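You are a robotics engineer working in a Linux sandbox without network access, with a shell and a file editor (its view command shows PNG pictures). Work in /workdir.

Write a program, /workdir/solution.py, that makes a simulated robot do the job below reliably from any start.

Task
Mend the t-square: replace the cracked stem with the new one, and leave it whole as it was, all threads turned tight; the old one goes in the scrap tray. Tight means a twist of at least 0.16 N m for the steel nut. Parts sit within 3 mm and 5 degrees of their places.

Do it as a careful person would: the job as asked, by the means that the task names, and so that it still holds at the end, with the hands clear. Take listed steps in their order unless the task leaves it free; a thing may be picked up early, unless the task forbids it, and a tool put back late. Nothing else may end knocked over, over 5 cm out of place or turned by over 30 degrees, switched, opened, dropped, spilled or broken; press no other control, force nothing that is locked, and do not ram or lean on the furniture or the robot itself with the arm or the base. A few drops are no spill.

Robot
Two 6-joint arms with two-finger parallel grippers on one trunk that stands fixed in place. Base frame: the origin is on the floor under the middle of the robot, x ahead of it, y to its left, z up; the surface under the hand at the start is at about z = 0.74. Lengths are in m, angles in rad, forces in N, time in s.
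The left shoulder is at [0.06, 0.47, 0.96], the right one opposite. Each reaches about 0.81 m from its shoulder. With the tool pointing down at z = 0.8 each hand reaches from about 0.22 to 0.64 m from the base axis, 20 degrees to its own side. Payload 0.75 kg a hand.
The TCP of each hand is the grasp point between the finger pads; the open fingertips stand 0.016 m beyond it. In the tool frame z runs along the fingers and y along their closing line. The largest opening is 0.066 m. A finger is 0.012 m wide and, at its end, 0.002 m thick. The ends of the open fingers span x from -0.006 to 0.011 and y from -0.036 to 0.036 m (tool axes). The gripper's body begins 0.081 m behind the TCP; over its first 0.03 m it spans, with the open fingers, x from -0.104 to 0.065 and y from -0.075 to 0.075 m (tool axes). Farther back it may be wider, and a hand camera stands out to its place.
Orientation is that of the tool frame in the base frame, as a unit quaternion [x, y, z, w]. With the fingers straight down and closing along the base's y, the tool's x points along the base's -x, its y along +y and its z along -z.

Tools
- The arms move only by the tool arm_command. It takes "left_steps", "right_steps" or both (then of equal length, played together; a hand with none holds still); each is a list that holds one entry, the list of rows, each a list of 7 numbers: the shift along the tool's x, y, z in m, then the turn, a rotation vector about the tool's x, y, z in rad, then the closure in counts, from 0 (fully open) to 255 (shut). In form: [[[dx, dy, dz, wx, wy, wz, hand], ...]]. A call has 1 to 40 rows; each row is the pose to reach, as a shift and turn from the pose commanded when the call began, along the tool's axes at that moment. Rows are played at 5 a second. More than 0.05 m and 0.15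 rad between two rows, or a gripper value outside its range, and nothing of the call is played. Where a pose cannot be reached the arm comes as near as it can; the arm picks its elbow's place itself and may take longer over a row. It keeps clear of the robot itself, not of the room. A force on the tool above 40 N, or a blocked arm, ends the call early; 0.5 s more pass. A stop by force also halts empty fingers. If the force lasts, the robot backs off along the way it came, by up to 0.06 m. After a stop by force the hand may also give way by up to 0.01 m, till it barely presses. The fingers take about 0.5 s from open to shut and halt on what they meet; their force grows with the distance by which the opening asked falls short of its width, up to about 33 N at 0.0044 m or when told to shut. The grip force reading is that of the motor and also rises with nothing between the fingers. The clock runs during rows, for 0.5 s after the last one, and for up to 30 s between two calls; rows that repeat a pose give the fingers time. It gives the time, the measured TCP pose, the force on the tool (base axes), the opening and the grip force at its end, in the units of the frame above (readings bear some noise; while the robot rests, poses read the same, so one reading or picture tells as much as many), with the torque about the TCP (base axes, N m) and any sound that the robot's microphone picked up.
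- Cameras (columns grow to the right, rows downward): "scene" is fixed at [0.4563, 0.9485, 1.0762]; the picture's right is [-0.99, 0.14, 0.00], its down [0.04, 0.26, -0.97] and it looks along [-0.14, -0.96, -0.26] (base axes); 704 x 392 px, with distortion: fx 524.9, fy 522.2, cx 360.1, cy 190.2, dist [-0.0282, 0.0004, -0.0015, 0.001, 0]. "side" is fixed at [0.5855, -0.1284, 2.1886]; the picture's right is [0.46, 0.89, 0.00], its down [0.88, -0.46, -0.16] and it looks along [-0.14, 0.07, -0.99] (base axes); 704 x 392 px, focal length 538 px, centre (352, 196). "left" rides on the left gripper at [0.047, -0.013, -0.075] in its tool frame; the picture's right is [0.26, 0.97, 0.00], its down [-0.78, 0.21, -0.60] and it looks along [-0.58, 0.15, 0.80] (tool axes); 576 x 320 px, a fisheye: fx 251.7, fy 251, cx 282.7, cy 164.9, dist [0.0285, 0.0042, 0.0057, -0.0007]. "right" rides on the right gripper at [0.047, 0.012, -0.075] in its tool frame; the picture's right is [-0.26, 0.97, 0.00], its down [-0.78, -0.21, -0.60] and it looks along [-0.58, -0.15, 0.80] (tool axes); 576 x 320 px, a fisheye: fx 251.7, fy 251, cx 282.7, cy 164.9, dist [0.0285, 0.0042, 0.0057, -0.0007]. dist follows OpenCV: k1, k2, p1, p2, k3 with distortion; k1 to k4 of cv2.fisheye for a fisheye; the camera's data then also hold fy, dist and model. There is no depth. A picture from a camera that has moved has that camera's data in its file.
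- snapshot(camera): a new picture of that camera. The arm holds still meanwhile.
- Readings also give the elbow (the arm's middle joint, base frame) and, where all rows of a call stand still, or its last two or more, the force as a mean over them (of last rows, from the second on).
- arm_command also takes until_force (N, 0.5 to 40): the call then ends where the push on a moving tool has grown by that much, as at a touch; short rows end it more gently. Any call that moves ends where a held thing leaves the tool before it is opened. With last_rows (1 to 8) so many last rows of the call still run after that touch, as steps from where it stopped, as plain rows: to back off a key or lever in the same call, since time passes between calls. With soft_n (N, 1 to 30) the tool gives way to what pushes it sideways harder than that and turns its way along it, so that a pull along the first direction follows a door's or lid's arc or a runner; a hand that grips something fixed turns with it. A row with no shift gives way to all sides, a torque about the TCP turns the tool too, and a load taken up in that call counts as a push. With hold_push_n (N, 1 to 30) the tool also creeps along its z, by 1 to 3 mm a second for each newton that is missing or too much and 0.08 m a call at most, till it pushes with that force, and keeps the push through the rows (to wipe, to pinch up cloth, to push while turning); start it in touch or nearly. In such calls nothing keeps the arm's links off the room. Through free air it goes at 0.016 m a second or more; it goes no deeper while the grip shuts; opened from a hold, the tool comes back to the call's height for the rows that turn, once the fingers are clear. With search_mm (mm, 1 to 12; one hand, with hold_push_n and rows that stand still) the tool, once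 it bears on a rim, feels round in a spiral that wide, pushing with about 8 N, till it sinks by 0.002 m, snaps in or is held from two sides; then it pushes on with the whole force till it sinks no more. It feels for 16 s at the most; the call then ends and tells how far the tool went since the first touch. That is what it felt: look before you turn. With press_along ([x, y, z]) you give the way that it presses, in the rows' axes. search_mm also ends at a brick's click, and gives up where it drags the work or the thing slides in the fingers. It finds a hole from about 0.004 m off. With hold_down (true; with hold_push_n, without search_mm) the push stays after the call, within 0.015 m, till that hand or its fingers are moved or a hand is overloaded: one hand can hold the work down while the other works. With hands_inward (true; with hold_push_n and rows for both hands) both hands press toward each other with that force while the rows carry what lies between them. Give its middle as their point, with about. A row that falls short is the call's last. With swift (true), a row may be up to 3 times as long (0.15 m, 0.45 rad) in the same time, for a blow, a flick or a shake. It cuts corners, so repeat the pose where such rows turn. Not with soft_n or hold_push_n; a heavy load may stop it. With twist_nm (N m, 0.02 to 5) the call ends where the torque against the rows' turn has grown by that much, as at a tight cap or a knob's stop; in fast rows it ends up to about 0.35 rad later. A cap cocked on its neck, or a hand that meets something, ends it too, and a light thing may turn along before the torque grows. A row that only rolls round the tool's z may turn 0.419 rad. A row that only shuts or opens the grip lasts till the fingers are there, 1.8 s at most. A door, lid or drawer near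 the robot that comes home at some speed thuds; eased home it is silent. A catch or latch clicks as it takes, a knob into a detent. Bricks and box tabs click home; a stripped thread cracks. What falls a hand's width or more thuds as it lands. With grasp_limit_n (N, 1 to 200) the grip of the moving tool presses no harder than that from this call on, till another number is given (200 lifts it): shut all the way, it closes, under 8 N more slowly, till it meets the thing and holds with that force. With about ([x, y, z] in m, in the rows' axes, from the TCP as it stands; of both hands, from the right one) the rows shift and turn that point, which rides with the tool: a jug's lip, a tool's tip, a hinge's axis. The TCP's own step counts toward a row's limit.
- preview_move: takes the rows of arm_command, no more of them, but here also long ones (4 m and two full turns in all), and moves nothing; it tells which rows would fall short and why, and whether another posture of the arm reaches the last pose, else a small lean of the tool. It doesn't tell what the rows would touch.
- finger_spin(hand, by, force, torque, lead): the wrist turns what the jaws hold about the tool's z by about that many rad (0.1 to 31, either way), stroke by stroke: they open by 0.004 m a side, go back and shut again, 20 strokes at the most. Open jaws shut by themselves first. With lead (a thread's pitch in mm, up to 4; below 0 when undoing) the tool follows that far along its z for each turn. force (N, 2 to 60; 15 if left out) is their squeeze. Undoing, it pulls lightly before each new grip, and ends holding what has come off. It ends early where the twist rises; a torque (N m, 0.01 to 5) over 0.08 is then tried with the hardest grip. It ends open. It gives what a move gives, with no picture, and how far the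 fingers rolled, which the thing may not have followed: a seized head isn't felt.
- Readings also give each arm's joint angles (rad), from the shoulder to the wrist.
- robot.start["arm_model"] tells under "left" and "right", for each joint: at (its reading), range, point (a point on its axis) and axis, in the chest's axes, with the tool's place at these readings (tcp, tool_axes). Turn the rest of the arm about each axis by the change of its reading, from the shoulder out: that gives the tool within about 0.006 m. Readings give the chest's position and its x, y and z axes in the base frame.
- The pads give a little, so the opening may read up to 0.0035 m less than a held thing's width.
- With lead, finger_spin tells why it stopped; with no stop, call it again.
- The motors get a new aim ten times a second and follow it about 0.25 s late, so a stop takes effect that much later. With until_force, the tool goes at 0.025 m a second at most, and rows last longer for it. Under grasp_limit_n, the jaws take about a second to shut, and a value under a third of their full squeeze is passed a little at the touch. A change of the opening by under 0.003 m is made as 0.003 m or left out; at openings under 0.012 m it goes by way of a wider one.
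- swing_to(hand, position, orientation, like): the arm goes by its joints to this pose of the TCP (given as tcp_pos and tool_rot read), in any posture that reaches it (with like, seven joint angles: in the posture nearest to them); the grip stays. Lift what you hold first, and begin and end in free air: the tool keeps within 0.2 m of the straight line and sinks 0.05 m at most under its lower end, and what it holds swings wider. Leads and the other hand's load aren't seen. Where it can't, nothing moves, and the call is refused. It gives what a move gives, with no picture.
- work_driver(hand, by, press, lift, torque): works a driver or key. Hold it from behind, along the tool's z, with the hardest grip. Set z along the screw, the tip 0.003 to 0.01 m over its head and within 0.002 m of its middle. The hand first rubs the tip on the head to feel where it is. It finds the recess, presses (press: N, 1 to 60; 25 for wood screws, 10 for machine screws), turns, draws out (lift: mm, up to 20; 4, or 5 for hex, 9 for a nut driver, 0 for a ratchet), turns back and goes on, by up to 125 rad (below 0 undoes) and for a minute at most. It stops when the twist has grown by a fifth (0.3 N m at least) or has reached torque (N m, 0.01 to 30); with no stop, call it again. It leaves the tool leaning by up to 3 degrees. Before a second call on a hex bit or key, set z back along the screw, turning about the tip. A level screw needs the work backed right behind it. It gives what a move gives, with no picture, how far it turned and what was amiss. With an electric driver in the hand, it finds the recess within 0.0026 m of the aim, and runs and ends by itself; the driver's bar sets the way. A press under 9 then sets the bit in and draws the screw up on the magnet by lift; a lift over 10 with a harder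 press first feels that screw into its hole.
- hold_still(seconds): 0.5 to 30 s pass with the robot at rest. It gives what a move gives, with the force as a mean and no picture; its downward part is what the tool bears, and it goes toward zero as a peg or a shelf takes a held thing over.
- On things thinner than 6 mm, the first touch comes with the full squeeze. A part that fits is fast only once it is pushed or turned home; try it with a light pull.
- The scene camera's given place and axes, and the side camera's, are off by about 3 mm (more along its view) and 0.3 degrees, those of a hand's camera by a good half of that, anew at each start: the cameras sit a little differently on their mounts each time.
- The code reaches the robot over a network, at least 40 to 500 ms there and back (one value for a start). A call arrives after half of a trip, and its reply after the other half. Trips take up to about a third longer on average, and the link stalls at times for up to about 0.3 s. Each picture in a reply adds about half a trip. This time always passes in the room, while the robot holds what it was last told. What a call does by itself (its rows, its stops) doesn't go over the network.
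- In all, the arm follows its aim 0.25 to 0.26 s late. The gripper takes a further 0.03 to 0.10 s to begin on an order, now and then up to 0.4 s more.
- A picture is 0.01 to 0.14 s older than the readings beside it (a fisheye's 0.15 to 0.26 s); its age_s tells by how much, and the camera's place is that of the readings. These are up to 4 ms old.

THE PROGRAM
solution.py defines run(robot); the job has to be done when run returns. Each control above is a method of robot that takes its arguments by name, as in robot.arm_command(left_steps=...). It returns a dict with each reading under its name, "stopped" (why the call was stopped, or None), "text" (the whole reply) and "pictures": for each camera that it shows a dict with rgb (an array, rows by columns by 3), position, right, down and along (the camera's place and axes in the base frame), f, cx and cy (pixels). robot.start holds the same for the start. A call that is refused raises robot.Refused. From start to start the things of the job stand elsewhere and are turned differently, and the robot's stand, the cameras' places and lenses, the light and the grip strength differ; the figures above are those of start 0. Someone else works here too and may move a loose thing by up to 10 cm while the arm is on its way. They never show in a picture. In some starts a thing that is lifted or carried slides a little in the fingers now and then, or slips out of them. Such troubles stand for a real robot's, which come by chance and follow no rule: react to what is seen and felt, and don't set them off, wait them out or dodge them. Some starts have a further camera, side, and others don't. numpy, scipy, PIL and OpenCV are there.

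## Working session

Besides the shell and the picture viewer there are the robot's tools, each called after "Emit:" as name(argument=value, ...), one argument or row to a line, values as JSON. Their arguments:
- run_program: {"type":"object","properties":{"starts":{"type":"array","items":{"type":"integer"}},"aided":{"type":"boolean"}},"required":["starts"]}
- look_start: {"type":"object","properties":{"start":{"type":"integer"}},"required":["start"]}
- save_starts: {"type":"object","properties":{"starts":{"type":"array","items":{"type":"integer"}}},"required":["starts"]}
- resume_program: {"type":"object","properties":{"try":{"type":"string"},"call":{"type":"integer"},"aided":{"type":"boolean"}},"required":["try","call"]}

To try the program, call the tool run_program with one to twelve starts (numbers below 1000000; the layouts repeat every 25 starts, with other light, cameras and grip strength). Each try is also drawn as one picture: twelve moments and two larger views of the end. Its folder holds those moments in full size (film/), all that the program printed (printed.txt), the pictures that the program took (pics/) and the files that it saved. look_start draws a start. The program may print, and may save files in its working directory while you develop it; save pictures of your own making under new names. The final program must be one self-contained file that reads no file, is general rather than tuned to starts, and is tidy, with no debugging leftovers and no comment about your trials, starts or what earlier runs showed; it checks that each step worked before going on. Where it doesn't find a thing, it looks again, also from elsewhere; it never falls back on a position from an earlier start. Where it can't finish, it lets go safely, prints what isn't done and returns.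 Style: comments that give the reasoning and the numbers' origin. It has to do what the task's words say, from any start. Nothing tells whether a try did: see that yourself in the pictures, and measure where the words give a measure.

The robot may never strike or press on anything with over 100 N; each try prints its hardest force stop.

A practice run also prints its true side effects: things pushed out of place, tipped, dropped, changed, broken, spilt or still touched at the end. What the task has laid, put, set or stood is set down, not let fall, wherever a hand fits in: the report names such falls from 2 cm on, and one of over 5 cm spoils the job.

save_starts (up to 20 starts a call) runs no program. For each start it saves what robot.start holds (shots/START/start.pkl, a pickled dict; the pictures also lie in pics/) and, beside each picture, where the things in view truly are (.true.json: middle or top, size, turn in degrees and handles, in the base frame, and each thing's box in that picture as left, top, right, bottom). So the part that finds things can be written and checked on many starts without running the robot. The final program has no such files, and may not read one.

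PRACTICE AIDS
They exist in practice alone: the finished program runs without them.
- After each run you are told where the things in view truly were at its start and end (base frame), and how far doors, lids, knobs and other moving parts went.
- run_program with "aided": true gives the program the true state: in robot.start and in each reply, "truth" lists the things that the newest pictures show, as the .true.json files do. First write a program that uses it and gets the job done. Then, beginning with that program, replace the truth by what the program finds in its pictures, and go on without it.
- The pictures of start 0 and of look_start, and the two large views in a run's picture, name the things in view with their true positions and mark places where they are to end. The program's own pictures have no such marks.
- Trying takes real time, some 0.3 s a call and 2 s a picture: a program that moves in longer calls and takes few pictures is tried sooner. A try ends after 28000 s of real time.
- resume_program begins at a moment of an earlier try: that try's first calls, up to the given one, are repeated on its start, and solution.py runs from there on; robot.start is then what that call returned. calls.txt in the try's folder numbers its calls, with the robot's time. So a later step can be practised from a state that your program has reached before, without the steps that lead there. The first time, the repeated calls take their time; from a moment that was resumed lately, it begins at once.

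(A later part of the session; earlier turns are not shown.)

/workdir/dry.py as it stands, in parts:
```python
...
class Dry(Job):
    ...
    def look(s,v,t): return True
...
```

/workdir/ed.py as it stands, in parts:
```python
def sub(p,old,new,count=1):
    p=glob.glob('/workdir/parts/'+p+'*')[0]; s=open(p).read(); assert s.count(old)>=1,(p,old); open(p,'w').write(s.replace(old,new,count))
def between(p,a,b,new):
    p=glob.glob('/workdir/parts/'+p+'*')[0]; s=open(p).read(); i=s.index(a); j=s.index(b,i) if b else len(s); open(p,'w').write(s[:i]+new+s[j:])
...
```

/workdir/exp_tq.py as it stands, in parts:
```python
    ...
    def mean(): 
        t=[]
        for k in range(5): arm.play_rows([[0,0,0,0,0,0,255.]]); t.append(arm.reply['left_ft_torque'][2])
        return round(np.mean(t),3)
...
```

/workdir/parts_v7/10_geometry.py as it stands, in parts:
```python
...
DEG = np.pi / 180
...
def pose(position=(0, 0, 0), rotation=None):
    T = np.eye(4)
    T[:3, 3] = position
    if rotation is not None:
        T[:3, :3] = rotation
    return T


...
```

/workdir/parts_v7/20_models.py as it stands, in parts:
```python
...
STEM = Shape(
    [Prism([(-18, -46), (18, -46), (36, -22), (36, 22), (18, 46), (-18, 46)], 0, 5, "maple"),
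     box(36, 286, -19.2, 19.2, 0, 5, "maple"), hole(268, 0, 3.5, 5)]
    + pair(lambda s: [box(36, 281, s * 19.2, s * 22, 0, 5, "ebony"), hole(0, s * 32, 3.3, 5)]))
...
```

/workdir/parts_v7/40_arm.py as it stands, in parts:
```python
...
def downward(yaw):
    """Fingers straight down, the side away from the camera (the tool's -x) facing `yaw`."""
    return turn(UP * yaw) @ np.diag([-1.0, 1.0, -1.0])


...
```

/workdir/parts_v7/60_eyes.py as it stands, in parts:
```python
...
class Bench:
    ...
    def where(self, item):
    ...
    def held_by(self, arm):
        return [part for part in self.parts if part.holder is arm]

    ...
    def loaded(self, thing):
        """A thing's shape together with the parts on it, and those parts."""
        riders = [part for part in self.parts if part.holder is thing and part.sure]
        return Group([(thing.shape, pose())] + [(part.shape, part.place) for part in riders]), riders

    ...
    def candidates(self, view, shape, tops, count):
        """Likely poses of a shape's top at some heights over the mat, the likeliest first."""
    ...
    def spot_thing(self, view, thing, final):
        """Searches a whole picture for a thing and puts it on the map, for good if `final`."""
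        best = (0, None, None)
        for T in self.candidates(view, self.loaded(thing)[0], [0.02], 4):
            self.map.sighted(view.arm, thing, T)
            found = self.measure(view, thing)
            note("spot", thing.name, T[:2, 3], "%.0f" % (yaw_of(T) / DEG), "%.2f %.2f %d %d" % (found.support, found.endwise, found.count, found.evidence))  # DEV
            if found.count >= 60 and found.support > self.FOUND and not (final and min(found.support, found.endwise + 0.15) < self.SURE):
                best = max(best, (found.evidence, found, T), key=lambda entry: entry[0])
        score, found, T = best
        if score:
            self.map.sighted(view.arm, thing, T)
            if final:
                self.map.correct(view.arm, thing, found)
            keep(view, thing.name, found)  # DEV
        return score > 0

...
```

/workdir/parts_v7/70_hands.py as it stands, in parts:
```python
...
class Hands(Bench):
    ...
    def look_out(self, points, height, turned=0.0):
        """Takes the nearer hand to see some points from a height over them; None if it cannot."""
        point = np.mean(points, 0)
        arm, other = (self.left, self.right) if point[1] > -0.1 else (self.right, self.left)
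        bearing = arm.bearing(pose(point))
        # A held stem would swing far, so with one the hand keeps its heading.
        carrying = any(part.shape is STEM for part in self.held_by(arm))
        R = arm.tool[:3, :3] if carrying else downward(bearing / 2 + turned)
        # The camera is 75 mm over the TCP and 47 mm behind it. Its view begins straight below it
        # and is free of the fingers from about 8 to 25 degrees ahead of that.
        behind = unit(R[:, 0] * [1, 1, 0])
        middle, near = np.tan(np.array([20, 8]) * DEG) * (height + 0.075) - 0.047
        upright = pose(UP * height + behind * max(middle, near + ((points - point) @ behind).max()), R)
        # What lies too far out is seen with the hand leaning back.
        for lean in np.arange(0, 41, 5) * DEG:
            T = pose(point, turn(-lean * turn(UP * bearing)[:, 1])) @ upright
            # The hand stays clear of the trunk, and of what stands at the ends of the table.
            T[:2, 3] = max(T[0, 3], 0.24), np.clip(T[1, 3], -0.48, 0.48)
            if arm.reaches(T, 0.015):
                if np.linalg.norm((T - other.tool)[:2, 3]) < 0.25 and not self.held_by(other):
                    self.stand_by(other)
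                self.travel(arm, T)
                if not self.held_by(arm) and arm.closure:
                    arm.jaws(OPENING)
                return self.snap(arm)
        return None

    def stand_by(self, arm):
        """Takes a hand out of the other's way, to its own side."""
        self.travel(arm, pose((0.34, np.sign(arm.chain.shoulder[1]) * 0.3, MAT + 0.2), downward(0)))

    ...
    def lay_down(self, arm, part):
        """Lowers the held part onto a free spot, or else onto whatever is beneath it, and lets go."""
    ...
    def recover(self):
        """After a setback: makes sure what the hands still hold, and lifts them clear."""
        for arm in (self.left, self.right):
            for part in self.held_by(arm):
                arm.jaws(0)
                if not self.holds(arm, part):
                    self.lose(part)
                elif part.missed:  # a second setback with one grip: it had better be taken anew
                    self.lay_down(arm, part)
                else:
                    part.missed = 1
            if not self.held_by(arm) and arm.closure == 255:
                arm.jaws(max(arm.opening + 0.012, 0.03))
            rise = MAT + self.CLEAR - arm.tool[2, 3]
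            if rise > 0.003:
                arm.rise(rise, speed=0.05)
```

```bash
cd /workdir && cat raw.py && python3 raw.py 036_start5 0.8 265 269 273 275 283 285 && cat parts/40_arm*
```

```text
from dev import *
d=sorted(glob.glob(f'/workdir/runs/{sys.argv[1]}*'))[0]; s=float(sys.argv[2])
log=pickle.load(open(d+'/log.pkl','rb')); ns=[n for n,a,k,r in log if a=='snapshot']
pics=sorted(p for p in glob.glob(d+'/pics/*.png') if not p.split('/')[-1].startswith('000'))
ims=[]
for n in map(int,sys.argv[3:]):
    k=int(np.argmin(np.abs(np.array(ns)-n))); ims.append(label(cv2.resize(gam(cv2.imread(pics[k])[...,::-1],.7),None,fx=s,fy=s,interpolation=cv2.INTER_CUBIC),ns[k]))
cv2.imwrite('v/a.png',tile(ims,3 if s<=1 else 2))


# ---------------------------------------------------------------- the arms

class Setback(Exception):
    """A step did not go as it should; the text says how. It is looked at anew and tried again."""


MOVING = [0, 1, 3, 4, 5, 6]  # the third of the seven joints read is fixed
BIG, WRIST = slice(0, 3), slice(3, 6)
MIDDLING = np.array([0.0, 0.5, 1.4, 0.0, 1.25, 0.0])  # a posture at half reach, hand down
OPENING = 0.066
STROKE = 5.8  # the last joint has a range of 6.1 rad


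def downward(yaw):
    """Fingers straight down, the side away from the camera (the tool's -x) facing `yaw`."""
    return turn(UP * yaw) @ np.diag([-1.0, 1.0, -1.0])


def heading(T):
    return np.arctan2(-T[1, 0], -T[0, 0])


def raised(T, height):
    return pose(UP * height) @ T


class Chain:
    """The arm's kinematics, from the axes that the robot gives at the start."""

    def __init__(self, model, chest):
        self.zero = np.array(model["at"])[MOVING]
        self.low, self.high = np.array(model["range"])[MOVING].T
        self.low[4] = 0.2  # a straight wrist would have to whirl round to follow a line
        self.points = np.array(model["point"])[MOVING] + chest
        self.axes = unit(np.array(model["axis"])[MOVING])
        self.tool = pose(np.array(model["tcp"]) + chest,
                         Rotation.from_matrix(np.array(model["tool_axes"]).T).as_matrix())
        self.shoulder = self.points[1]
        self.roll_sense = float(np.sign(self.axes[5] @ self.tool[:3, 2]))

    def forward(self, q, jacobian=False):
        T, lines = np.eye(4), []
        for point, axis, R in zip(self.points, self.axes, turn(self.axes * (q - self.zero)[:, None])):
            lines.append((apply(T, point), T[:3, :3] @ axis))
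            T = T @ about(point, R)
        T = T @ self.tool
        if not jacobian:
            return T
        points, axes = np.array(lines).transpose(1, 0, 2)
        return T, np.c_[np.cross(axes, T[:3, 3] - points), axes].T

    def solve(self, target, q):
        """Joint angles for a pose, near q; None if the arm does not get there."""
        q = np.array(q, float)
        for _ in range(40):
            T, J = self.forward(q, True)
            miss = gap(T, target)
            if np.abs(miss).max() < 1e-6:
                return q
            step = np.linalg.solve(J.T @ J + 1e-7 * np.eye(6), J.T @ miss)
            q += step * min(1, 0.4 / np.abs(step).max())
            q[2] = max(q[2], self.low[2] + 0.02)  # the elbow stays up
        return None

    def allows(self, q, margin=0.04):
        return q is not None and (q > self.low + margin).all() and (q < self.high - margin).all()


def gap(a, b):
    """Shift and turn, in base axes, from pose a to pose b."""
    return np.r_[b[:3, 3] - a[:3, 3], turn_of(b[:3, :3] @ a[:3, :3].T)]


def shifted(T, step):
    step = np.r_[step, np.zeros(6)][:6]
    return pose(T[:3, 3] + step[:3], turn(step[3:]) @ T[:3, :3])


class Arm:
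    """One arm, commanded in true poses of its TCP.

    Three things stand between a command and the fingertips. The joints hang below their command
    by a `sag`. Friction lets the big ones trail it by a further `play`, against the way they go;
    the light wrist joints only scatter by about 3 mrad. Both are learnt from every free move and
    added to the commands. And each joint reads off by an `offset` of up to some degrees, which is
    kept up to date from the hand camera's pictures.
    """

    SCATTER = 3e-3

    def __init__(self, robot, side):
        self.robot, self.side = robot, side
        self.chain = Chain(robot.start["arm_model"][side], np.array(robot.start["chest position"]))
        self.offset = np.zeros(6)
        # For each joint a small Kalman filter over sag and play, begun with typical values in mrad.
        self.lag = np.c_[np.zeros(6), [2.5, 11, 6, 0, 0, 0]] * 1e-3
        self.lag_covariance = np.array([np.diag([10, play]) ** 2 for play in (1.5, 4, 3, 0, 0, 0)]) * 1e-6
        self.closure = 0.0
        self.take(robot.start)
        self.command = self.q.copy()
        self.eased = False  # the big joints are commanded to where they are
        self.mount = None  # the tool's pose in its camera's axes

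    @property
    def sag(self):
        return self.lag[:, 0]

    def take(self, reply):
        """Notes a reply's readings. The TCP reads finer than the joints, so it refines them."""
        self.reply, side = reply, self.side
        q = np.array(reply[side + "_joint angles"])[MOVING]
        T, J = self.chain.forward(q, True)
        self.read = pose(reply[side + "_tcp_pos"], T[:3, :3])
        J = J[:3]
        self.q = q + J.T @ np.linalg.solve(J @ J.T + 0.02 * np.eye(3), self.read[:3, 3] - T[:3, 3])
        self.rest = self.read[:3, 3] - self.chain.forward(self.q)[:3, 3]
        self.opening = reply[side + "_gripper_width"]

    def bearing(self, T):
        out = T[:2, 3] - self.chain.shoulder[:2]
        return np.arctan2(out[1], out[0])

    def true_pose(self, q):
        """Where the TCP truly is at these readings, and the Jacobian there."""
        T, J = self.chain.forward(q + self.offset, True)
        return shifted(T, self.rest), J

    @property
    def tool(self):
        return self.true_pose(self.q)[0]

    @property
    def aim(self):
        """The joints' angles without the wrist's scatter."""
        return np.r_[self.q[BIG], (self.command - self.sag)[WRIST]]

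    def joints_at(self, T):
        """Joint angles for a true pose, the wrist within half a turn; None if out of reach."""
        chain, q = self.chain, MIDDLING.copy()
        q[0] = chain.zero[0] + wrap(self.bearing(T) - self.bearing(chain.tool)) * chain.axes[0, 2]
        q[5] = yaw_of(inverse(chain.forward(q)) @ T) * chain.roll_sense
        q = chain.solve(shifted(T, -self.rest), q)
        if q is not None:
            q -= self.offset
            q[5] = wrap(q[5])
        return q if chain.allows(q) else None

    def reaches(self, T, spare=0.0):
        """Whether the TCP gets to T, and by `spare` farther out, with some bend of the wrist to spare."""
        out = turn(UP * self.bearing(T))[:, 0]
        postures = (self.joints_at(shifted(T, out * way)) for way in {spare, 0.0})
        return all(q is not None and q[4] > self.chain.low[4] + 0.1 for q in postures)

    def line(self, q, goal, speed):
        """Joint angles, one for each row, along a straight line from q to the joints `goal`."""
        a, b = self.chain.forward(q), self.chain.forward(goal)
        # The wrist cannot pass its stop, so the turn about the vertical follows the joints.
        axes = self.chain.axes
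        spin = (goal[0] - q[0]) * np.sign(axes[0, 2]) + (goal[5] - q[5]) * np.sign(axes[5, 2])
        spin += wrap(yaw_of(b @ inverse(a)) - spin)
        rest = turn_of(turn(-UP * spin) @ b[:3, :3] @ a[:3, :3].T)
        count = int(np.ceil(max(np.linalg.norm(b[:3, 3] - a[:3, 3]) / (0.2 * speed),
                                (abs(spin) + np.linalg.norm(rest)) / 0.11, 1)))
        path = [q]
        for share in np.arange(1, count + 1) / count:
            T = pose(a[:3, 3] + share * (b[:3, 3] - a[:3, 3]),
                     turn(UP * spin * share) @ turn(rest * share) @ a[:3, :3])
            path.append(self.chain.solve(T, path[-1]))
            if not self.chain.allows(path[-1], 0.0):
                return self.arc(q, goal, speed)
        return path[1:]

    def arc(self, q, goal, speed):
        """The joints' own way, for where the straight line would pass one of their stops."""
        travel = np.abs(goal - q)
        path = np.linspace(q, goal, 2 + int(max(0.7 * travel[BIG].sum() / (0.2 * speed), travel.sum() / 0.11)))
        heights = [self.chain.forward(joints)[2, 3] for joints in path]
        if min(heights) < min(heights[0], heights[-1]) - 0.01:
            raise Setback(f"the {self.side} arm cannot follow a way that it needs")
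        return list(path[1:])

    def play_rows(self, rows, **options):
        """False if a stop that was asked for ended the rows; any other stop is a setback."""
        self.take(self.robot.arm_command(**{self.side + "_steps": [rows]}, **options))
        self.closure, stopped = rows[-1][6], self.reply["stopped"]
        if not stopped and "out of reach" not in self.reply["text"]:
            return True
        # The robot has changed the command by itself; the sag has to be learnt anew.
        self.command, self.eased = self.q + self.sag, False
        self.lag_covariance[:, 0, 0] += 0.01**2
        if not options:
            raise Setback(f"the {self.side} arm did not get there ({stopped or 'out of reach'})")
        return False

    def send(self, commands):
        """Plays joint commands as rows."""
        while commands:
            origin = inverse(self.chain.forward(self.command))
            steps = [step_of(origin @ self.chain.forward(c)) for c in commands[:40]]
            # Rows turn from the call's first pose, so a call ends before half a turn is reached.
            count = min([k for k, step in enumerate(steps) if np.linalg.norm(step[3:]) > 2.8] + [len(steps)])
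            self.play_rows([[*map(float, step), self.closure] for step in steps[:count]])
            self.command, commands = commands[count - 1].copy(), commands[count:]

    def follow(self, path, free=True):
        """Moves the joints along a path, each pushed through its play; `free` if nothing is touched."""
        commands, start, last, way = [self.command], self.aim, self.aim, np.zeros(6)
        for q in path:
            moving = np.abs(q - last) > 4e-4
            way, last = np.where(moving, np.sign(q - last), way), np.where(moving, q, last)
            # The whole play would overshoot half of the time; a little less only falls short.
            commands.append(np.where(moving, q + self.sag + 0.9 * way * self.lag[:, 1], commands[-1]))
        self.send(commands[1:] + commands[-1:])
        self.eased &= not way[BIG].any()
        self.learn(way, np.abs(last - start), free)

    def learn(self, way, travel, free):
        """Updates sag and play by where the joints have come to rest, each having gone its `way`."""
        for joint, (lag, P) in enumerate(zip(self.lag, self.lag_covariance)):
            big = joint < 3
            # Both change with the posture: by about 1.5 and 0.2 % of the joints' travel.
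            change = np.array([0.015, 0.002]) * travel[BIG].max() if big else np.array([0.004 * travel.max(), 0])
            P += np.diag(change**2 + [1e-3**2, 0])
            if free and (way[joint] or not big):
                H = np.array([1, way[joint]])
                gain = P @ H / (H @ P @ H + self.SCATTER**2)
                # A miss of more than 20 mrad comes from a touch rather than from the joint.
                lag += gain * np.clip(self.command[joint] - self.q[joint] - H @ lag, -0.02, 0.02)
                lag[1] = np.clip(lag[1], 0, 0.025)
                P -= np.outer(gain, H @ P)

    @property
    def easy(self):
        """The command under which the big joints neither press, nor spring back, nor creep."""
        return self.command if self.eased else np.r_[(self.q + self.sag)[BIG], self.command[WRIST]]

    def ease(self):
        before = self.q
        self.send([self.easy] * 2)
        self.eased, moved = True, self.q - before
        self.learn(np.sign(moved) * (np.abs(moved) > 1.5e-3), np.zeros(6), True)

    def go(self, *poses, speed=0.15, free=True):
        """Straight lines through true poses."""
        path, q = [], self.aim
        for T in poses:
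            goal = self.joints_at(T)
            if goal is None:
                raise Setback(f"the {self.side} arm cannot reach {np.round(T[:3, 3], 3)}")
            path += self.line(q, goal, speed)
            q = goal
        self.follow(path, free)

    def rise(self, height, speed):
        """Straight up from where the hand is; this works with the wrist wound to its end, too."""
        T, J = self.chain.forward(self.aim, True)
        goal = self.chain.solve(raised(T, height), self.aim)
        if not self.chain.allows(goal, 0.0):  # then the shoulder alone has to do
            goal = self.aim + np.eye(6)[1] * height / J[2, 1]
        self.follow(self.line(self.aim, goal, speed))

    def miss(self, T, point):
        """How far the aim is from putting a point of the tool where T has it, and the Jacobian."""
        aimed, J = self.true_pose(self.aim)
        J[:3] += np.cross(J[3:].T, aimed[:3, :3] @ point).T
        return gap(aimed @ pose(point), T @ pose(point)), J

    def settle(self, T, height=1.5 * MM, lean=0.8 * DEG, point=(0, 0, 0)):
        """Brings a point of the tool where T has it: to within `height`, and exactly across."""
        for tries in range(10):
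            miss, J = self.miss(T, point)
            slack = 1 + tries / 9
            # The big joints stick and jump by millimetres, so as few of them are moved as will do.
            for joints, axes in (([3, 4, 5], [0, 1, 5]), ([1, 3, 4, 5], [0, 1, 2, 5]), (range(6), range(6))):
                step = np.zeros(6)
                step[joints] = np.linalg.solve(J[np.ix_(axes, joints)], miss[axes])
                rest = miss - J @ step
                if abs(rest[2]) < slack * height and np.linalg.norm(rest[3:5]) < slack * lean:
                    break
            if not step[BIG].any() and not self.eased:
                self.ease()  # they may give a little at this, which the wrist then makes up for
            elif step[BIG].any() or np.abs(step).max() > slack * 2e-3:
                count = int(np.abs(step).max() / 0.03) + 1
                self.follow([self.aim + step * (k + 1) / count for k in range(count)])
            else:
                break

    def feel_down(self, T, point, depth, stir=0.0):
        """Lowers a point of the tool through where T has it, and `depth` farther.

        Only the shoulder lowers, so the point runs on a known arc however that joint sticks,
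        and the wrist is set for the arc to pass through the place. With `stir`, the wrist then
        circles that wide around it.
        """
        miss, J = self.miss(T, point)
        joints, axes = [1, 3, 4, 5], [0, 1, 2, 5]
        solve = np.zeros((6, 4))
        solve[joints] = np.linalg.inv(J[np.ix_(axes, joints)])
        start, contact = self.aim, self.aim + solve @ miss[axes]
        last = max(contact[1] - depth / J[2, 1], start[1] + 1e-3)
        path = []
        for k, shoulder in enumerate(np.linspace(start[1], last, 24 if stir else 8)):
            radius, phase = stir * min(1, (k + 1) / 14), k * np.pi / 3.5
            path.append(contact + solve @ [radius * np.cos(phase), radius * np.sin(phase), 0,
                                           radius / 0.1 * np.sin(0.4 * phase)])
            path[-1][1] = shoulder
        path.append(np.r_[contact[0], last, contact[2:]])
        self.follow(path, free=False)

    def roll(self, angle, rate=0.4, **options):
        """Turns the last joint alone: by `angle` about the tool's z, `rate` rad a row."""
        count = max(1, int(np.ceil(abs(angle) / rate)))
        rows = [[0, 0, 0, 0, 0, float(angle * k / count), self.closure] for k in range(1, count + 1)]
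        if not self.play_rows(rows, **options):
            return False
        self.command[5] += angle * self.chain.roll_sense
        self.lag_covariance[WRIST, 0, 0] += (0.004 * wrap(angle)) ** 2
        return True

    def wind(self, to):
        """Rolls the tool to an angle, counted about its z from the middle of the wrist's range."""
        if abs(to - self.rolled) > 0.05:
            self.roll(to - self.rolled)

    @property
    def upright(self):
        return self.tool[2, 2] < -np.cos(4 * DEG)

    @property
    def rolled(self):
        return self.q[5] * self.chain.roll_sense

    def jaws(self, opening, press=0.0):
        """Opens or shuts the fingers to a width, the arm standing still.

        The big joints are eased first, or the hand would press on what it takes and spring back
        from what it lets go. Afterwards the command sinks by `press`; the soft joints make
        about 1 N of each mm.
        """
        easy = self.easy
        last = easy - np.linalg.solve(self.chain.forward(easy, True)[1], np.r_[UP * press, 0, 0, 0])
        origin = inverse(self.chain.forward(self.command))
        closure = float(np.clip(255 * (1 - opening / OPENING), 0, 255))
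        self.play_rows([[*map(float, step_of(origin @ self.chain.forward(q))), hand]
                        for q, hand in ((easy, self.closure), (easy, closure), (last, closure))])
        self.command, self.eased = last, not press
```

View /workdir/v/a.png

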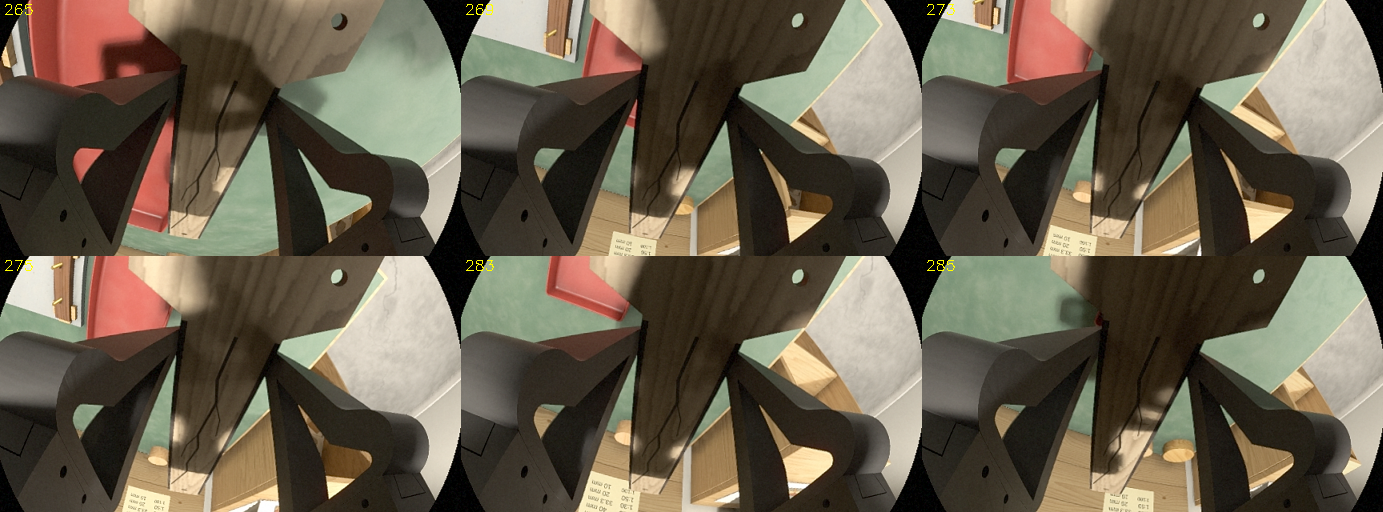

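```bash
cd /workdir && grep -nE "JOLT|SETBACK|checkpoint" runs/036_start5/notes.txt | cut -c1-150; grep -E "spot setting" runs/036_start5/notes.txt | awk '{n=substr($1,2,length($1)-2)+0; if(n>400) print}' | awk '$(NF-3)>0.55 && $(NF-1)>60' | head -40; cat parts/30_fit*
```

```text
30:[21] checkpoint s0
31:[21] JOLT setting jig 75 mm 100 deg, turn -17
33:[25] SETBACK the setting jig is not where it was
90:[132] checkpoint s1
139:[228] checkpoint s2
154:[249] checkpoint s3
162:[261] JOLT scrap tray 75 mm 93 deg, turn 11
166:[265] SETBACK the scrap tray is not where it was
251:[309] SETBACK the scrap tray is nowhere to be seen, or cannot be got at
351:[379] checkpoint s4
352:[381] JOLT spare stem board 60 mm 254 deg, turn 19
354:[384] SETBACK the spare stem board is not where it was
375:[422] JOLT setting jig 61 mm 247 deg, turn -16
377:[424] SETBACK the setting jig is not where it was
466:[470] SETBACK the setting jig is nowhere to be seen, or cannot be got at
575:[530] SETBACK the setting jig is nowhere to be seen, or cannot be got at
680:[582] SETBACK the setting jig is nowhere to be seen, or cannot be got at
761:[623] SETBACK the setting jig is nowhere to be seen, or cannot be got at
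762:[623] SETBACK the setting jig is nowhere to be seen, or cannot be got at
763:[623] SETBACK the setting jig is nowhere to be seen, or cannot be got at
[450] spot setting jig [0.49 0.17] -88 0.73 0.59 115 154
[496] spot setting jig [0.49 0.16] -92 0.73 0.81 62 98
[503] spot setting jig [0.48 0.17] -88 0.79 0.88 226 486
[507] spot setting jig [0.49 0.18] -88 0.66 0.49 108 120
[512] spot setting jig [0.49 0.17] -88 0.86 0.88 160 350
[516] spot setting jig [0.49 0.18] -88 0.81 0.82 388 829
[520] spot setting jig [0.49 0.18] -88 0.83 0.84 164 344
[554] spot setting jig [0.49 0.17] -88 0.80 0.83 388 845
[558] spot setting jig [0.49 0.18] -88 0.85 0.86 164 352
[562] spot setting jig [0.48 0.17] -88 0.78 0.88 225 485
[562] spot setting jig [0.49 0.12] -88 0.78 0.87 224 480
[566] spot setting jig [0.49 0.18] -88 0.89 0.91 166 367
[572] spot setting jig [0.49 0.17] -88 0.72 0.57 112 146
[588] spot setting jig [0.48 0.17] -88 0.67 0.52 108 127
[596] spot setting jig [0.49 0.17] -88 0.88 0.88 163 355
[602] spot setting jig [0.49 0.18] -88 0.81 0.81 162 331
[607] spot setting jig [0.48 0.17] -88 0.79 0.88 227 487
[607] spot setting jig [0.48 0.12] -88 0.79 0.87 225 478
[611] spot setting jig [0.49 0.18] -88 0.82 0.73 111 185
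[615] spot setting jig [0.49 0.17] -88 0.80 0.81 384 825


# ---------------------------------------------------------------- fitting shapes to pictures

class Edges:
    """Edge points in camera axes, with their pixels, normals and the colour step to expect."""

    def __init__(self, view, points, tangents, contrast=None, any_hue=False):
        self.view, self.points, self.tangents = view, points, tangents
        self.contrast, self.any_hue = contrast, any_hue
        self.pixels = view.project(points)
        self.along = unit(view.project(points + 1e-5 * tangents) - self.pixels)
        self.normal = np.c_[-self.along[:, 1], self.along[:, 0]]

    def only(self, keep):
        contrast = None if self.contrast is None else self.contrast[keep]
        return Edges(self.view, self.points[keep], self.tangents[keep], contrast, self.any_hue)

    def jacobian(self):
        """Pixels that each point moves along its normal for a small step in camera axes."""
        moved = [self.view.project(self.points + 1e-6 * e) - self.pixels for e in np.eye(3)]
        shift = np.stack([(m * self.normal).sum(1) for m in moved], 1) / 1e-6
        return np.c_[shift, np.cross(self.points, shift)]

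    def profiles(self, image, offsets):
        """The picture across each edge, averaged over 3 pixels along it against the grain."""
        grid = self.pixels[:, None] + offsets[None, :, None] * self.normal[:, None]
        return sum(self.view.sample(image, grid + k * self.along[:, None]) for k in (-1, 0, 1)) / 3

    def answer(self, before, after):
        """How well steps in log colour (point x offset x channel) agree with the expected one, 0 to 1.

        Shadows change brightness but not hue, so hue counts three times as much. Where no
        step is given, any will do that stands out of the grain.
        """
        def stretched(c):
            grey = c.mean(-1, keepdims=True)
            return grey + (c - grey) * (0 if self.any_hue else 3)
        want, got = stretched(self.contrast)[:, None], stretched(after - before)
        size = np.linalg.norm(want, axis=-1)
        along = (want * got).sum(-1) / (size + 1e-9)
        stray = np.sqrt(np.maximum((got**2).sum(-1) - along**2, 0))
        grain = 0.02 + 4 * np.exp(-(before + after).mean(-1) / 2)  # about 4 grey levels
        strength = np.where(size > 0, along - 0.6 * stray, np.linalg.norm(after - before, axis=-1) - grain)
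        return np.tanh(np.maximum(strength, 0) / (0.15 + 0.25 * size))

    def table(self, reach):
        """Agreement at whole-pixel offsets from -reach to reach along each normal."""
        values = self.profiles(self.view.log, np.arange(-reach - 1, reach + 2.0))
        return self.answer(values[:, :-2], values[:, 2:])

    def locate(self, reach):
        """Offset and agreement of the best edge near each point, to a fraction of a pixel."""
        offsets = np.arange(-reach - 1, reach + 1.01, 0.5)
        values = self.profiles(self.view.rgb, offsets) + 6
        step = values[:, 4:] - values[:, :-4]
        agreement = self.answer(np.log(values[:, :-4]), np.log(values[:, 4:]))
        # The logarithm would pull the edge to its dark side, so the peak is taken on grey levels.
        step = step / values.mean(1, keepdims=True)
        slope = np.where(self.contrast.any(1)[:, None], (step * unit(self.contrast)[:, None]).sum(-1),
                         np.linalg.norm(step, axis=-1))
        peak = np.zeros(slope.shape, bool)
        peak[:, 1:-1] = (slope[:, 1:-1] >= slope[:, :-2]) & (slope[:, 1:-1] > slope[:, 2:])
        offsets = offsets[2:-2]
        merit = peak * agreement * np.exp(-0.5 * (offsets / reach) ** 2)
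        rows, k = np.arange(len(slope)), np.clip(merit.argmax(1), 1, len(offsets) - 2)
        a, b, c = slope[rows, k - 1], slope[rows, k], slope[rows, k + 1]
        fraction = np.clip((a - c) / (2 * (a - 2 * b + c) - 1e-9), -0.5, 0.5)
        return offsets[k] + 0.5 * fraction, (peak * agreement)[rows, k]


def visible_edges(view, shape, T, others=(), hidden=None):
    """The rim points of a shape that the camera sees and that part two different colours."""
    edges = Edges(view, apply(T, shape.points), shape.tangents @ T[:3, :3].T)
    keep = view.inside(edges.pixels) & (edges.points[:, 2] > 0.01)
    if hidden is not None:
        keep &= view.sample(hidden, edges.pixels[None])[0] == 0
    edges, owner = edges.only(keep), shape.owner[keep]
    distance = np.linalg.norm(edges.points, axis=1)
    colours, own, covered = [], False, False
    for offset in (-1.2, 1.2, -0.15, 0.15):
        rays = view.rays(edges.pixels + offset * edges.normal)
        depth, colour, which = shape.hit(T, rays)
        colour[np.isinf(depth)] = LOG_COLOUR["mat"]
        for other, place in others:
            other_depth, other_colour, _ = other.hit(place, rays)
            nearer = other_depth < depth
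            depth[nearer], colour[nearer], which[nearer] = other_depth[nearer], other_colour[nearer], -1
        colours.append(colour)
        if abs(offset) < 1:
            own, covered = own | (which == owner), covered | (which != owner) & (depth < distance - MM)
    edges.contrast = colours[1] - colours[0]
    close = colours[3] - colours[2]
    # The fold between two faces of one material may be lit either way, so it is left out.
    keep = own & ~covered & close.any(1) & (np.abs(np.abs(close) + SIDE_SHADE).max(1) > 0.001)
    # Glossy parts mirror the room and holes show what lies below: either may be the lighter side.
    shiny = np.array([prism.material in ("steel", "collar", "strip", "hole") for prism in shape.prisms])[owner]
    edges.contrast[shiny] = 0
    keep &= shiny | (np.linalg.norm(close, axis=1) > 0.1) & ((unit(close) * unit(edges.contrast)).sum(1) > 0.8)
    keep &= np.abs((unit(edges.points) * edges.tangents).sum(1)) < 0.97
    return edges.only(keep)


class Fit:
    """A pose in camera axes with its covariance, and how well the picture bears it out."""

    def __init__(self, T, expected, covariance=None):
        self.T, self.expected, self.covariance = T, expected, covariance
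        self.count = self.share = self.missing = self.support = self.endwise = self.weakest = self.evidence = self.merit = 0

    def judge(self, edges, found):
        lit = edges.profiles(edges.view.rgb, np.array([-2.0, 2.0])).mean(2).max(1) > 25
        self.count, self.share, self.missing = int(found.sum()), found.mean(), (lit & ~found).mean()
        # In the hand's shadow an edge may drown in the grain; there a miss counts only a third.
        weight = np.where(found | lit, 1, 1 / 3)
        self.support = self.count / weight.sum()
        # Only ends and holes show a slide along a long thing: those that 2 mm move by a pixel.
        motion = np.abs(edges.jacobian() @ carry_over(self.T)[:, :2]) * 2 * MM
        ends = weight[:, None] * np.minimum(motion, 1)
        borne_out = (ends[found].sum(0) + 1) / (ends.sum(0) + 1.5)  # the place in its own x, and in y
        self.endwise, self.weakest = borne_out[0], borne_out.min()
        self.evidence = (weight + 2 * ends[:, 0]) @ np.where(found, 1, -0.5)
        self.edges, self.found, self.lit = edges, found, lit  # DEV
        return self


def search(edges, covariance):
    """The step within the prior that brings most points onto edges: a shrinking random search."""
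    J, rng = edges.jacobian(), np.random.default_rng(0)
    root = np.linalg.cholesky(covariance + 1e-14 * np.eye(6))
    motion = J @ root
    reach = int(np.clip(3 * np.percentile(np.linalg.norm(motion, axis=1), 80), 4, 70))
    table = edges.table(reach)
    rows = np.arange(len(J))
    samples = np.vstack([np.zeros(6), 1.2 * rng.standard_normal((6000, 6))])
    blur = reach / 9
    while True:
        width = 2 * int(blur) + 1
        wide = cv2.blur(maximum_filter1d(table, width, axis=1), (width, 1))
        wide = np.pad(wide - 0.8 * wide.mean(1, keepdims=True), ((0, 0), (1, 1)))
        index = np.clip(np.rint(samples @ motion.T).astype(int) + reach + 1, 0, 2 * reach + 2)
        score = wide[rows, index].mean(1) - 0.002 * (samples**2).sum(1)
        best = samples[np.argsort(-score)[:40]]
        if blur < 0.6:
            return root @ best[0]
        # Scatter anew around the best, by as much as moves the points about one blur width.
        local = np.linalg.inv(motion.T @ motion / len(J) / (0.6 * blur) ** 2 + 4 * np.eye(6))
        scatter = rng.standard_normal((2000, 6)) @ np.linalg.cholesky(local).T
        samples = np.vstack([best, np.repeat(best, 50, 0) + scatter])
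        blur *= 0.7


def fit(edges_at, guess, covariance, least=12):
    """Fits a pose to a picture. `edges_at(T)` gives the edges to expect at a pose."""
    edges, prior = edges_at(guess), np.linalg.inv(covariance + 1e-14 * np.eye(6))
    expected = len(edges.points)
    if expected < least:
        return Fit(guess, expected)
    T = nudge(search(edges.only(slice(None, None, 1 + expected // 400)), covariance)) @ guess
    for reach in (4, 3, 2, 2):
        edges = edges_at(T)
        if len(edges.points) < least:
            return Fit(T, expected)
        offset, agreement = edges.locate(reach)
        J, step, error = edges.jacobian(), np.zeros(6), step_of(T @ inverse(guess))
        for _ in range(5):
            miss = offset - J @ step
            # Neighbouring points err together, so each counts as good to a whole pixel only.
            weight = agreement**2 / (1 + (miss / (0.3 * reach)) ** 2) ** 2
            information = J.T @ (weight[:, None] * J)
            step = np.linalg.solve(information + prior, J.T @ (weight * offset) - prior @ error)
        T = nudge(step) @ T
    found = (agreement > 0.3) & (np.abs(offset - J @ step) < 1.0)
    return Fit(T, expected, np.linalg.inv(information + prior)).judge(edges, found)


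def fit_long(edges_at, guess, covariance):
    """Long edges fit however far a thing is slid along its x, so if its ends do not, it is slid."""
    first = fit(edges_at, guess, covariance)
    if first.support < 0.4 or first.endwise > 0.6:
        return first
    along = carry_over(first.T)[:, 0] * 4 * MM
    fits = [fit(edges_at, T @ pose((way * MM, 0, 0)), covariance + np.outer(along, along))
            for T, way in zip([guess, first.T] * 4, (-30, -20, -10, 0, 0, 10, 20, 30))]
    best = max(fits, key=lambda found: found.evidence)
    # Eight more tries have more chances to fit by luck, so the best has to be clearly better.
    better = best.evidence > first.evidence + 15 + 0.1 * first.expected
    return best if better and best.endwise > 0.5 and best.support > 0.6 else first


def finger_points(points, side, opening):
    return (np.array(points, float) * MM + [0, opening / 2, 0]) * [1, side, 1]


def finger_edges(view, tool, opening):
    """The fingers' outline: dark inside, lighter outside, whatever lies behind it."""
    points, tangents, within = [], [], []
    for side in (1, -1):
        for a, b, inner, count in FINGER_LINES:
            a, b, inner = finger_points([a, b, inner], side, opening)
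            points += list(np.linspace(a, b, count))
            tangents += [unit(b - a)] * count
            within += [inner] * count
    edges = Edges(view, apply(tool, points), np.array(tangents) @ tool[:3, :3].T, any_hue=True)
    outward = np.sign(((edges.pixels - view.project(apply(tool, within))) * edges.normal).sum(1))
    edges.contrast = outward[:, None] * np.ones(3)
    return edges.only(view.inside(edges.pixels, 8))


def finger_mask(view, tool, opening):
    mask = np.zeros((view.height, view.width), np.uint8)
    for side in (1, -1):
        for hull in FINGER_HULLS:
            corners = apply(tool, finger_points(hull, side, opening))
            # Straight edges bend in a fisheye, so points between the corners are added.
            cloud = np.vstack([(1 - t) * corners[:, None] + t * corners for t in (0, 0.25, 0.5)])
            outline = cv2.convexHull(view.project(cloud.reshape(-1, 3)).astype(np.int32))
            cv2.fillConvexPoly(mask, outline, 1)
    return cv2.dilate(mask, np.ones((9, 9), np.uint8)).astype(np.float32)


class Group(Shape):
    """Several shapes that lie together, each at its own pose."""

    def __init__(self, members):
        self.prisms, self.planes, points, tangents, owner = [], [], [], [], []
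        for shape, T in members:
            owner.append(shape.owner + len(self.prisms))
            self.prisms += shape.prisms
            for normal, offset in shape.planes:
                normal = normal @ T[:3, :3].T
                self.planes.append((normal, offset + normal @ T[:3, 3]))
            points.append(apply(T, shape.points))
            tangents.append(shape.tangents @ T[:3, :3].T)
        self.points, self.tangents = np.vstack(points), np.vstack(tangents)
        self.owner = np.concatenate(owner)
```

```bash
cd /workdir && awk '{n=substr($1,2,length($1)-2)+0; if(n>=500 && n<=522) print}' runs/036_start5/notes.txt | cut -c1-140; python3 raw.py 036_start5 0.8 503 505 512 514 516 518
```

```text
[501] spot setting jig [ 0.74 -0.74] 180 0.15 0.15 21 -88
[501] spot setting jig [ 0.42 -0.73] -4 0.00 0.02 0 -133
[501] spot setting jig [0.49 0.17] -88 0.53 0.25 37 10
[501] spot setting jig [0.49 0.12] -88 0.38 0.09 28 -19
[503] spot setting jig [0.48 0.17] -88 0.79 0.88 226 486
[503] spot setting jig [0.48 0.25] -88 0.22 0.21 86 -161
[503] spot setting jig [0.55 0.16] -108 0.30 0.29 79 -33
[503] spot setting jig [0.48 0.12] -88 0.34 0.33 104 -1
[505] spot setting jig [0.48 0.26] -88 0.37 0.36 94 27
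[505] spot setting jig [ 0.49 -0.08] 92 0.28 0.28 72 -45
[505] spot setting jig [ 0.52 -0.16] 96 0.16 0.03 25 -119
[505] spot setting jig [0.48 0.34] -88 0.12 0.17 18 -95
[507] spot setting jig [0.49 0.18] -88 0.66 0.49 108 120
[507] spot setting jig [0.44 0.15] -60 0.11 0.13 17 -119
[507] spot setting jig [0.6  0.16] -112 0.32 0.33 84 -9
[507] spot setting jig [0.7  0.08] -144 0.20 0.26 31 -49
[509] spot setting jig [0.48 0.26] -88 0.34 0.35 89 13
[509] spot setting jig [ 0.49 -0.08] 92 0.26 0.20 67 -91
[509] spot setting jig [0.48 0.34] -88 0.22 0.23 74 -132
[509] spot setting jig [ 0.48 -0.16] 88 0.23 0.30 46 -46
[512] spot setting jig [0.53 0.26] -104 0.43 0.20 46 -11
[512] spot setting jig [0.55 0.26] -92 0.19 0.23 50 -118
[512] spot setting jig [0.64 0.3 ] -16 0.08 0.10 23 -247
[512] spot setting jig [0.49 0.17] -88 0.86 0.88 160 350
[514] spot setting jig [0.48 0.26] -88 0.31 0.31 83 -23
[514] spot setting jig [ 0.48 -0.16] 88 0.32 0.28 54 -23
[514] spot setting jig [ 0.49 -0.08] 92 0.25 0.24 68 -80
[514] spot setting jig [0.48 0.34] -88 0.23 0.25 78 -112
[516] spot setting jig [ 0.5  -0.16] 92 0.17 0.04 41 -168
[516] spot setting jig [0.49 0.18] -88 0.81 0.82 388 829
[516] spot setting jig [ 0.5 -0.1] 92 0.22 0.23 79 -121
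[516] spot setting jig [0.47 0.25] -84 0.30 0.30 105 -42
[518] spot setting jig [0.48 0.26] -88 0.30 0.30 88 -35
[518] spot setting jig [ 0.48 -0.16] 88 0.31 0.29 54 -23
[518] spot setting jig [ 0.49 -0.08] 92 0.28 0.29 67 -39
[518] spot setting jig [0.48 0.34] -88 0.28 0.29 94 -62
[520] spot setting jig [0.64 0.31] 20 0.06 0.21 7 -59
[520] spot setting jig [0.49 0.18] -88 0.83 0.84 164 344
[520] spot setting jig [0.53 0.25] -88 0.23 0.30 48 -53
[520] spot setting jig [0.49 0.25] -88 0.29 0.22 52 -49
[522] spot setting jig [0.48 0.26] -88 0.28 0.29 79 -47
[522] spot setting jig [ 0.48 -0.16] 88 0.34 0.33 56 -2
[522] spot setting jig [0.48 0.34] -88 0.19 0.17 56 -176
[522] spot setting jig [ 0.48 -0.08] 88 0.28 0.28 73 -45
```

View /workdir/v/a.png

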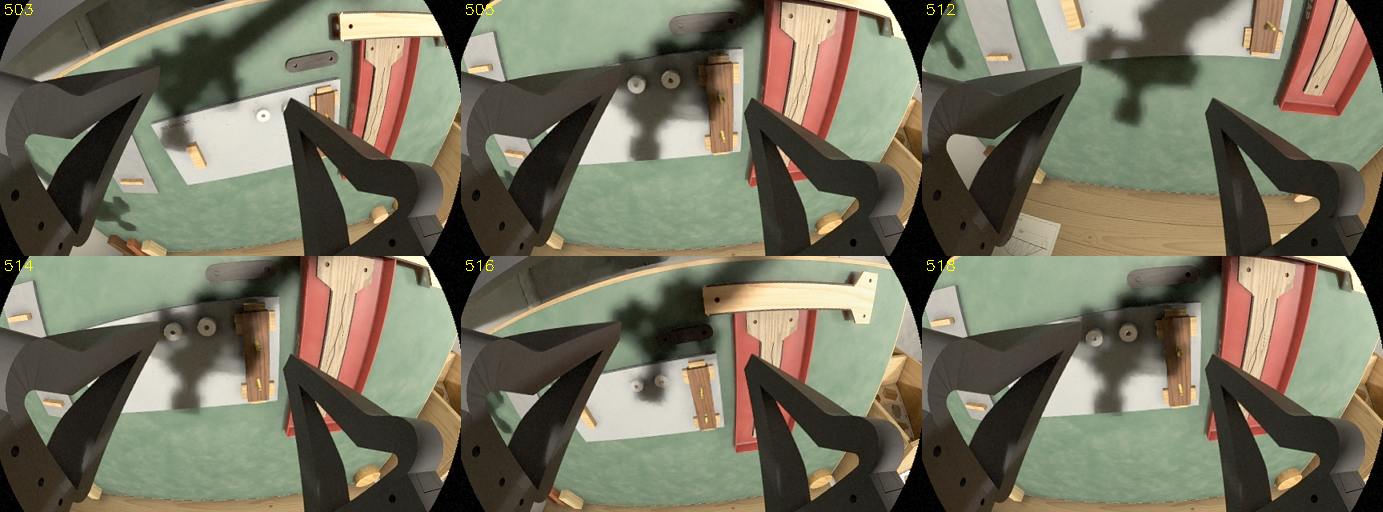

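```bash
cd /workdir && cat > /tmp/e.py <<'EOF'
from ed import *
sub('60','''        for T in self.candidates(view, self.loaded(thing)[0], [0.02], 4):
''','''        # With an end hidden by a finger, the colours match farther along, so a first sighting is tried too.
        for T in [self.where(thing)] * final + self.candidates(view, self.loaded(thing)[0], [0.02], 4):
''')
between('70','''        """Takes the nearer hand to see''','''        # The camera is 75 mm''','''        """Takes the nearer hand to see some points from a height over them; None if it cannot."""
        point = np.mean(points, 0)
        # A held stem fills most of its hand's picture, so then the other hand has to look.
        arm, other = sorted((self.left, self.right), key=lambda arm: (
            any(part.shape is STEM for part in self.held_by(arm)), (arm is self.left) != (point[1] > -0.1)))
        bearing = arm.bearing(pose(point))
        R = downward(bearing / 2 + turned)
''')
sub('70','''        for lean in np.arange(0, 41, 5) * DEG:
''','''        for lean in np.arange(0, 56, 5) * DEG:
''')
sub('70','''                if np.linalg.norm((T - other.tool)[:2, 3]) < 0.25 and not self.held_by(other):
                    self.stand_by(other)
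''','''                if np.linalg.norm((T - other.tool)[:2, 3]) < 0.25 or self.held_by(other):
                    self.stand_by(other)
''')
sub('70','''                elif part.missed:  # a second setback with one grip: it had better be taken anew
                    self.lay_down(arm, part)
                else:
                    part.missed = 1
''','''                elif all(thing.known for thing in self.things):
                    part.missed += 1
                    if part.missed > 1:  # a second setback with one grip: it had better be taken anew
                        self.lay_down(arm, part)
''')
EOF
python3 /tmp/e.py; cat ed.py; sed -n '/def look_out/,/def sweep/p' parts/70_hands.py; cat dry.py
```

```text
def sub(p,old,new,count=1):
    p=glob.glob('/workdir/parts/'+p+'*')[0]; s=open(p).read(); assert s.count(old)>=1,(p,old); open(p,'w').write(s.replace(old,new,count))
def between(p,a,b,new):
    p=glob.glob('/workdir/parts/'+p+'*')[0]; s=open(p).read(); i=s.index(a); j=s.index(b,i) if b else len(s); open(p,'w').write(s[:i]+new+s[j:])
import glob
    def look_out(self, points, height, turned=0.0):
        """Takes the nearer hand to see some points from a height over them; None if it cannot."""
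        point = np.mean(points, 0)
        # A held stem fills most of its hand's picture, so then the other hand has to look.
        arm, other = sorted((self.left, self.right), key=lambda arm: (
            any(part.shape is STEM for part in self.held_by(arm)), (arm is self.left) != (point[1] > -0.1)))
        bearing = arm.bearing(pose(point))
        R = downward(bearing / 2 + turned)
        # The camera is 75 mm over the TCP and 47 mm behind it. Its view begins straight below it
        # and is free of the fingers from about 8 to 25 degrees ahead of that.
        behind = unit(R[:, 0] * [1, 1, 0])
        middle, near = np.tan(np.array([20, 8]) * DEG) * (height + 0.075) - 0.047
        upright = pose(UP * height + behind * max(middle, near + ((points - point) @ behind).max()), R)
        # What lies too far out is seen with the hand leaning back.
        for lean in np.arange(0, 56, 5) * DEG:
            T = pose(point, turn(-lean * turn(UP * bearing)[:, 1])) @ upright
            # The hand stays clear of the trunk, and of what stands at the ends of the table.
            T[:2, 3] = max(T[0, 3], 0.24), np.clip(T[1, 3], -0.48, 0.48)
            if arm.reaches(T, 0.015):
                if np.linalg.norm((T - other.tool)[:2, 3]) < 0.25 or self.held_by(other):
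                    self.stand_by(other)
                self.travel(arm, T)
                if not self.held_by(arm) and arm.closure:
                    arm.jaws(OPENING)
                return self.snap(arm)
        return None

    def stand_by(self, arm):
        """Takes a hand out of the other's way, to its own side."""
        self.travel(arm, pose((0.34, np.sign(arm.chain.shoulder[1]) * 0.3, MAT + 0.2), downward(0)))

    def sweep(self, near, height):
from t_spot import *
import dev,io,contextlib
class Fake:
    class Refused(Exception): pass
    def __init__(s,n):
        s.start=pickle.load(open(f'shots/{n}/start.pkl','rb')); s.r=dict(s.start); s.n=0
        s.ch={k:Chain(s.start['arm_model'][k],np.array(s.start['chest position'])) for k in('left','right')}
        s.q={k:np.array(s.start[k+'_joint angles'])[MOVING] for k in s.ch}; s.minq5=9; s.maxstep=0; s.rows=0
    def arm_command(s,twist_nm=None,**kw):
        s.n+=1; r=s.r; r['stopped']=None; r['text']=''
        for k,(rows,) in kw.items():
            k=k[:-6]; ch=s.ch[k]; T0=ch.forward(s.q[k]); assert 1<=len(rows)<=40; last=np.zeros(6); s.rows+=len(rows)
            for row in rows:
                d=np.array(row[:6]); dr=np.linalg.norm(turn_of(turn(last[3:]).T@turn(d[3:])))
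                pure=np.abs(d[:5]-last[:5]).max()<1e-9
                if np.linalg.norm(d[:3]-last[:3])>.05 or dr>(.419 if pure else .15): raise s.Refused('row too long %.3f %.3f'%(np.linalg.norm(d[:3]-last[:3]),dr))
                last=d
                q=ch.solve(T0@pose(d[:3],turn(d[3:])),s.q[k]); assert q is not None
                s.maxstep=max(s.maxstep,np.abs(q-s.q[k])[:5].max()); s.q[k]=q; s.minq5=min(s.minq5,q[4])
            full=np.zeros(7); full[MOVING]=q
            r[k+'_joint angles']=full; r[k+'_tcp_pos']=ch.forward(q)[:3,3]; r[k+'_gripper_width']=max(.053*(row[6]==255),OPENING*(1-row[6]/255)); r[k+'_ft_torque']=[0,0,.3]; r[k+'_force']=[0,0,0]
        if twist_nm and s.job.seated(): r['stopped']='twist'
        return dict(r)
class V: pass
class Dry(Job):
    def __init__(s,robot,tr):
        super().__init__(robot); s.tr=tr; robot.job=s; s.arcs=[]; s.info=[]
        for a in (s.left,s.right):
            a.lag[:,1]=0; a.lag_covariance[:,1,1]=0
            def arc(q,g,sp,a=a,f=a.arc): s.arcs.append((a.side,[p.name for p in s.held_by(a)])); return f(q,g,sp)
            a.arc=arc
    def seated(s): return any(n.on_studs and n.undone and not n.sure and (n.place-n.home)[2,3]<.5*MM for n in s.nuts)
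    def snap(s,arm): v=V(); v.arm=arm; return v
    def look(s,v,t): return True
    def see(s,*a,**k): return True
    @staticmethod
    def holds(a,p): return True
    def spot_thing(s,v,t,final): s.map.move(t,s.tr[t.name]); return True
    def chart(s,v):
        P=s.CHART; s.bare=(P[...,0]>.31)&(P[...,1]<.55)&(cv2.dilate((s.height_at(P.reshape(-1,3))[0]>MM).reshape(s.bare.shape).astype(np.uint8),np.ones((7,7),np.uint8))==0)
    def choose(s,arm,part,grips):
        g=super().choose(arm,part,grips)
        if g is not None and part.shape is STEM: s.info.append('%s%d/%.0f'%(arm.side[0],round(g[0,3]*1e3,-1),180-tilt_of(g)/DEG))
        return g
dev.rep=dev.checkpoint=lambda *a:None; dev.tr=lambda *a:None; dev.note=lambda *a:None
if __name__=='__main__':
  amp=float(sys.argv[3]) if len(sys.argv)>3 else 0
  for n in range(int(sys.argv[1]),int(sys.argv[2])):
    s=n%25; rng=np.random.default_rng(n); tr=truth(s)
    if len(tr)<3: tr={**truth(1),**tr}
    common=rng.normal(0,amp*MM,3)
    tr={k:flat_pose(*common[:2],0,0)@T for k,T in tr.items()}
    r=Fake(s); j=Dry(r,tr); t0=time.time(); out=io.StringIO()
    with contextlib.redirect_stdout(out): j.work()
    print(n,'calls',r.n,'q5 %.2f step %.2f'%(r.minq5,r.maxstep),*j.info,'ARC' *bool(j.arcs),j.arcs or '','slid'*bool(np.abs(j.slid-pose()).max()>0),out.getvalue().strip().replace('\n',' | ')[:150].replace('the t-square is mended','ok'),'%.0fs'%(time.time()-t0),flush=True)
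```

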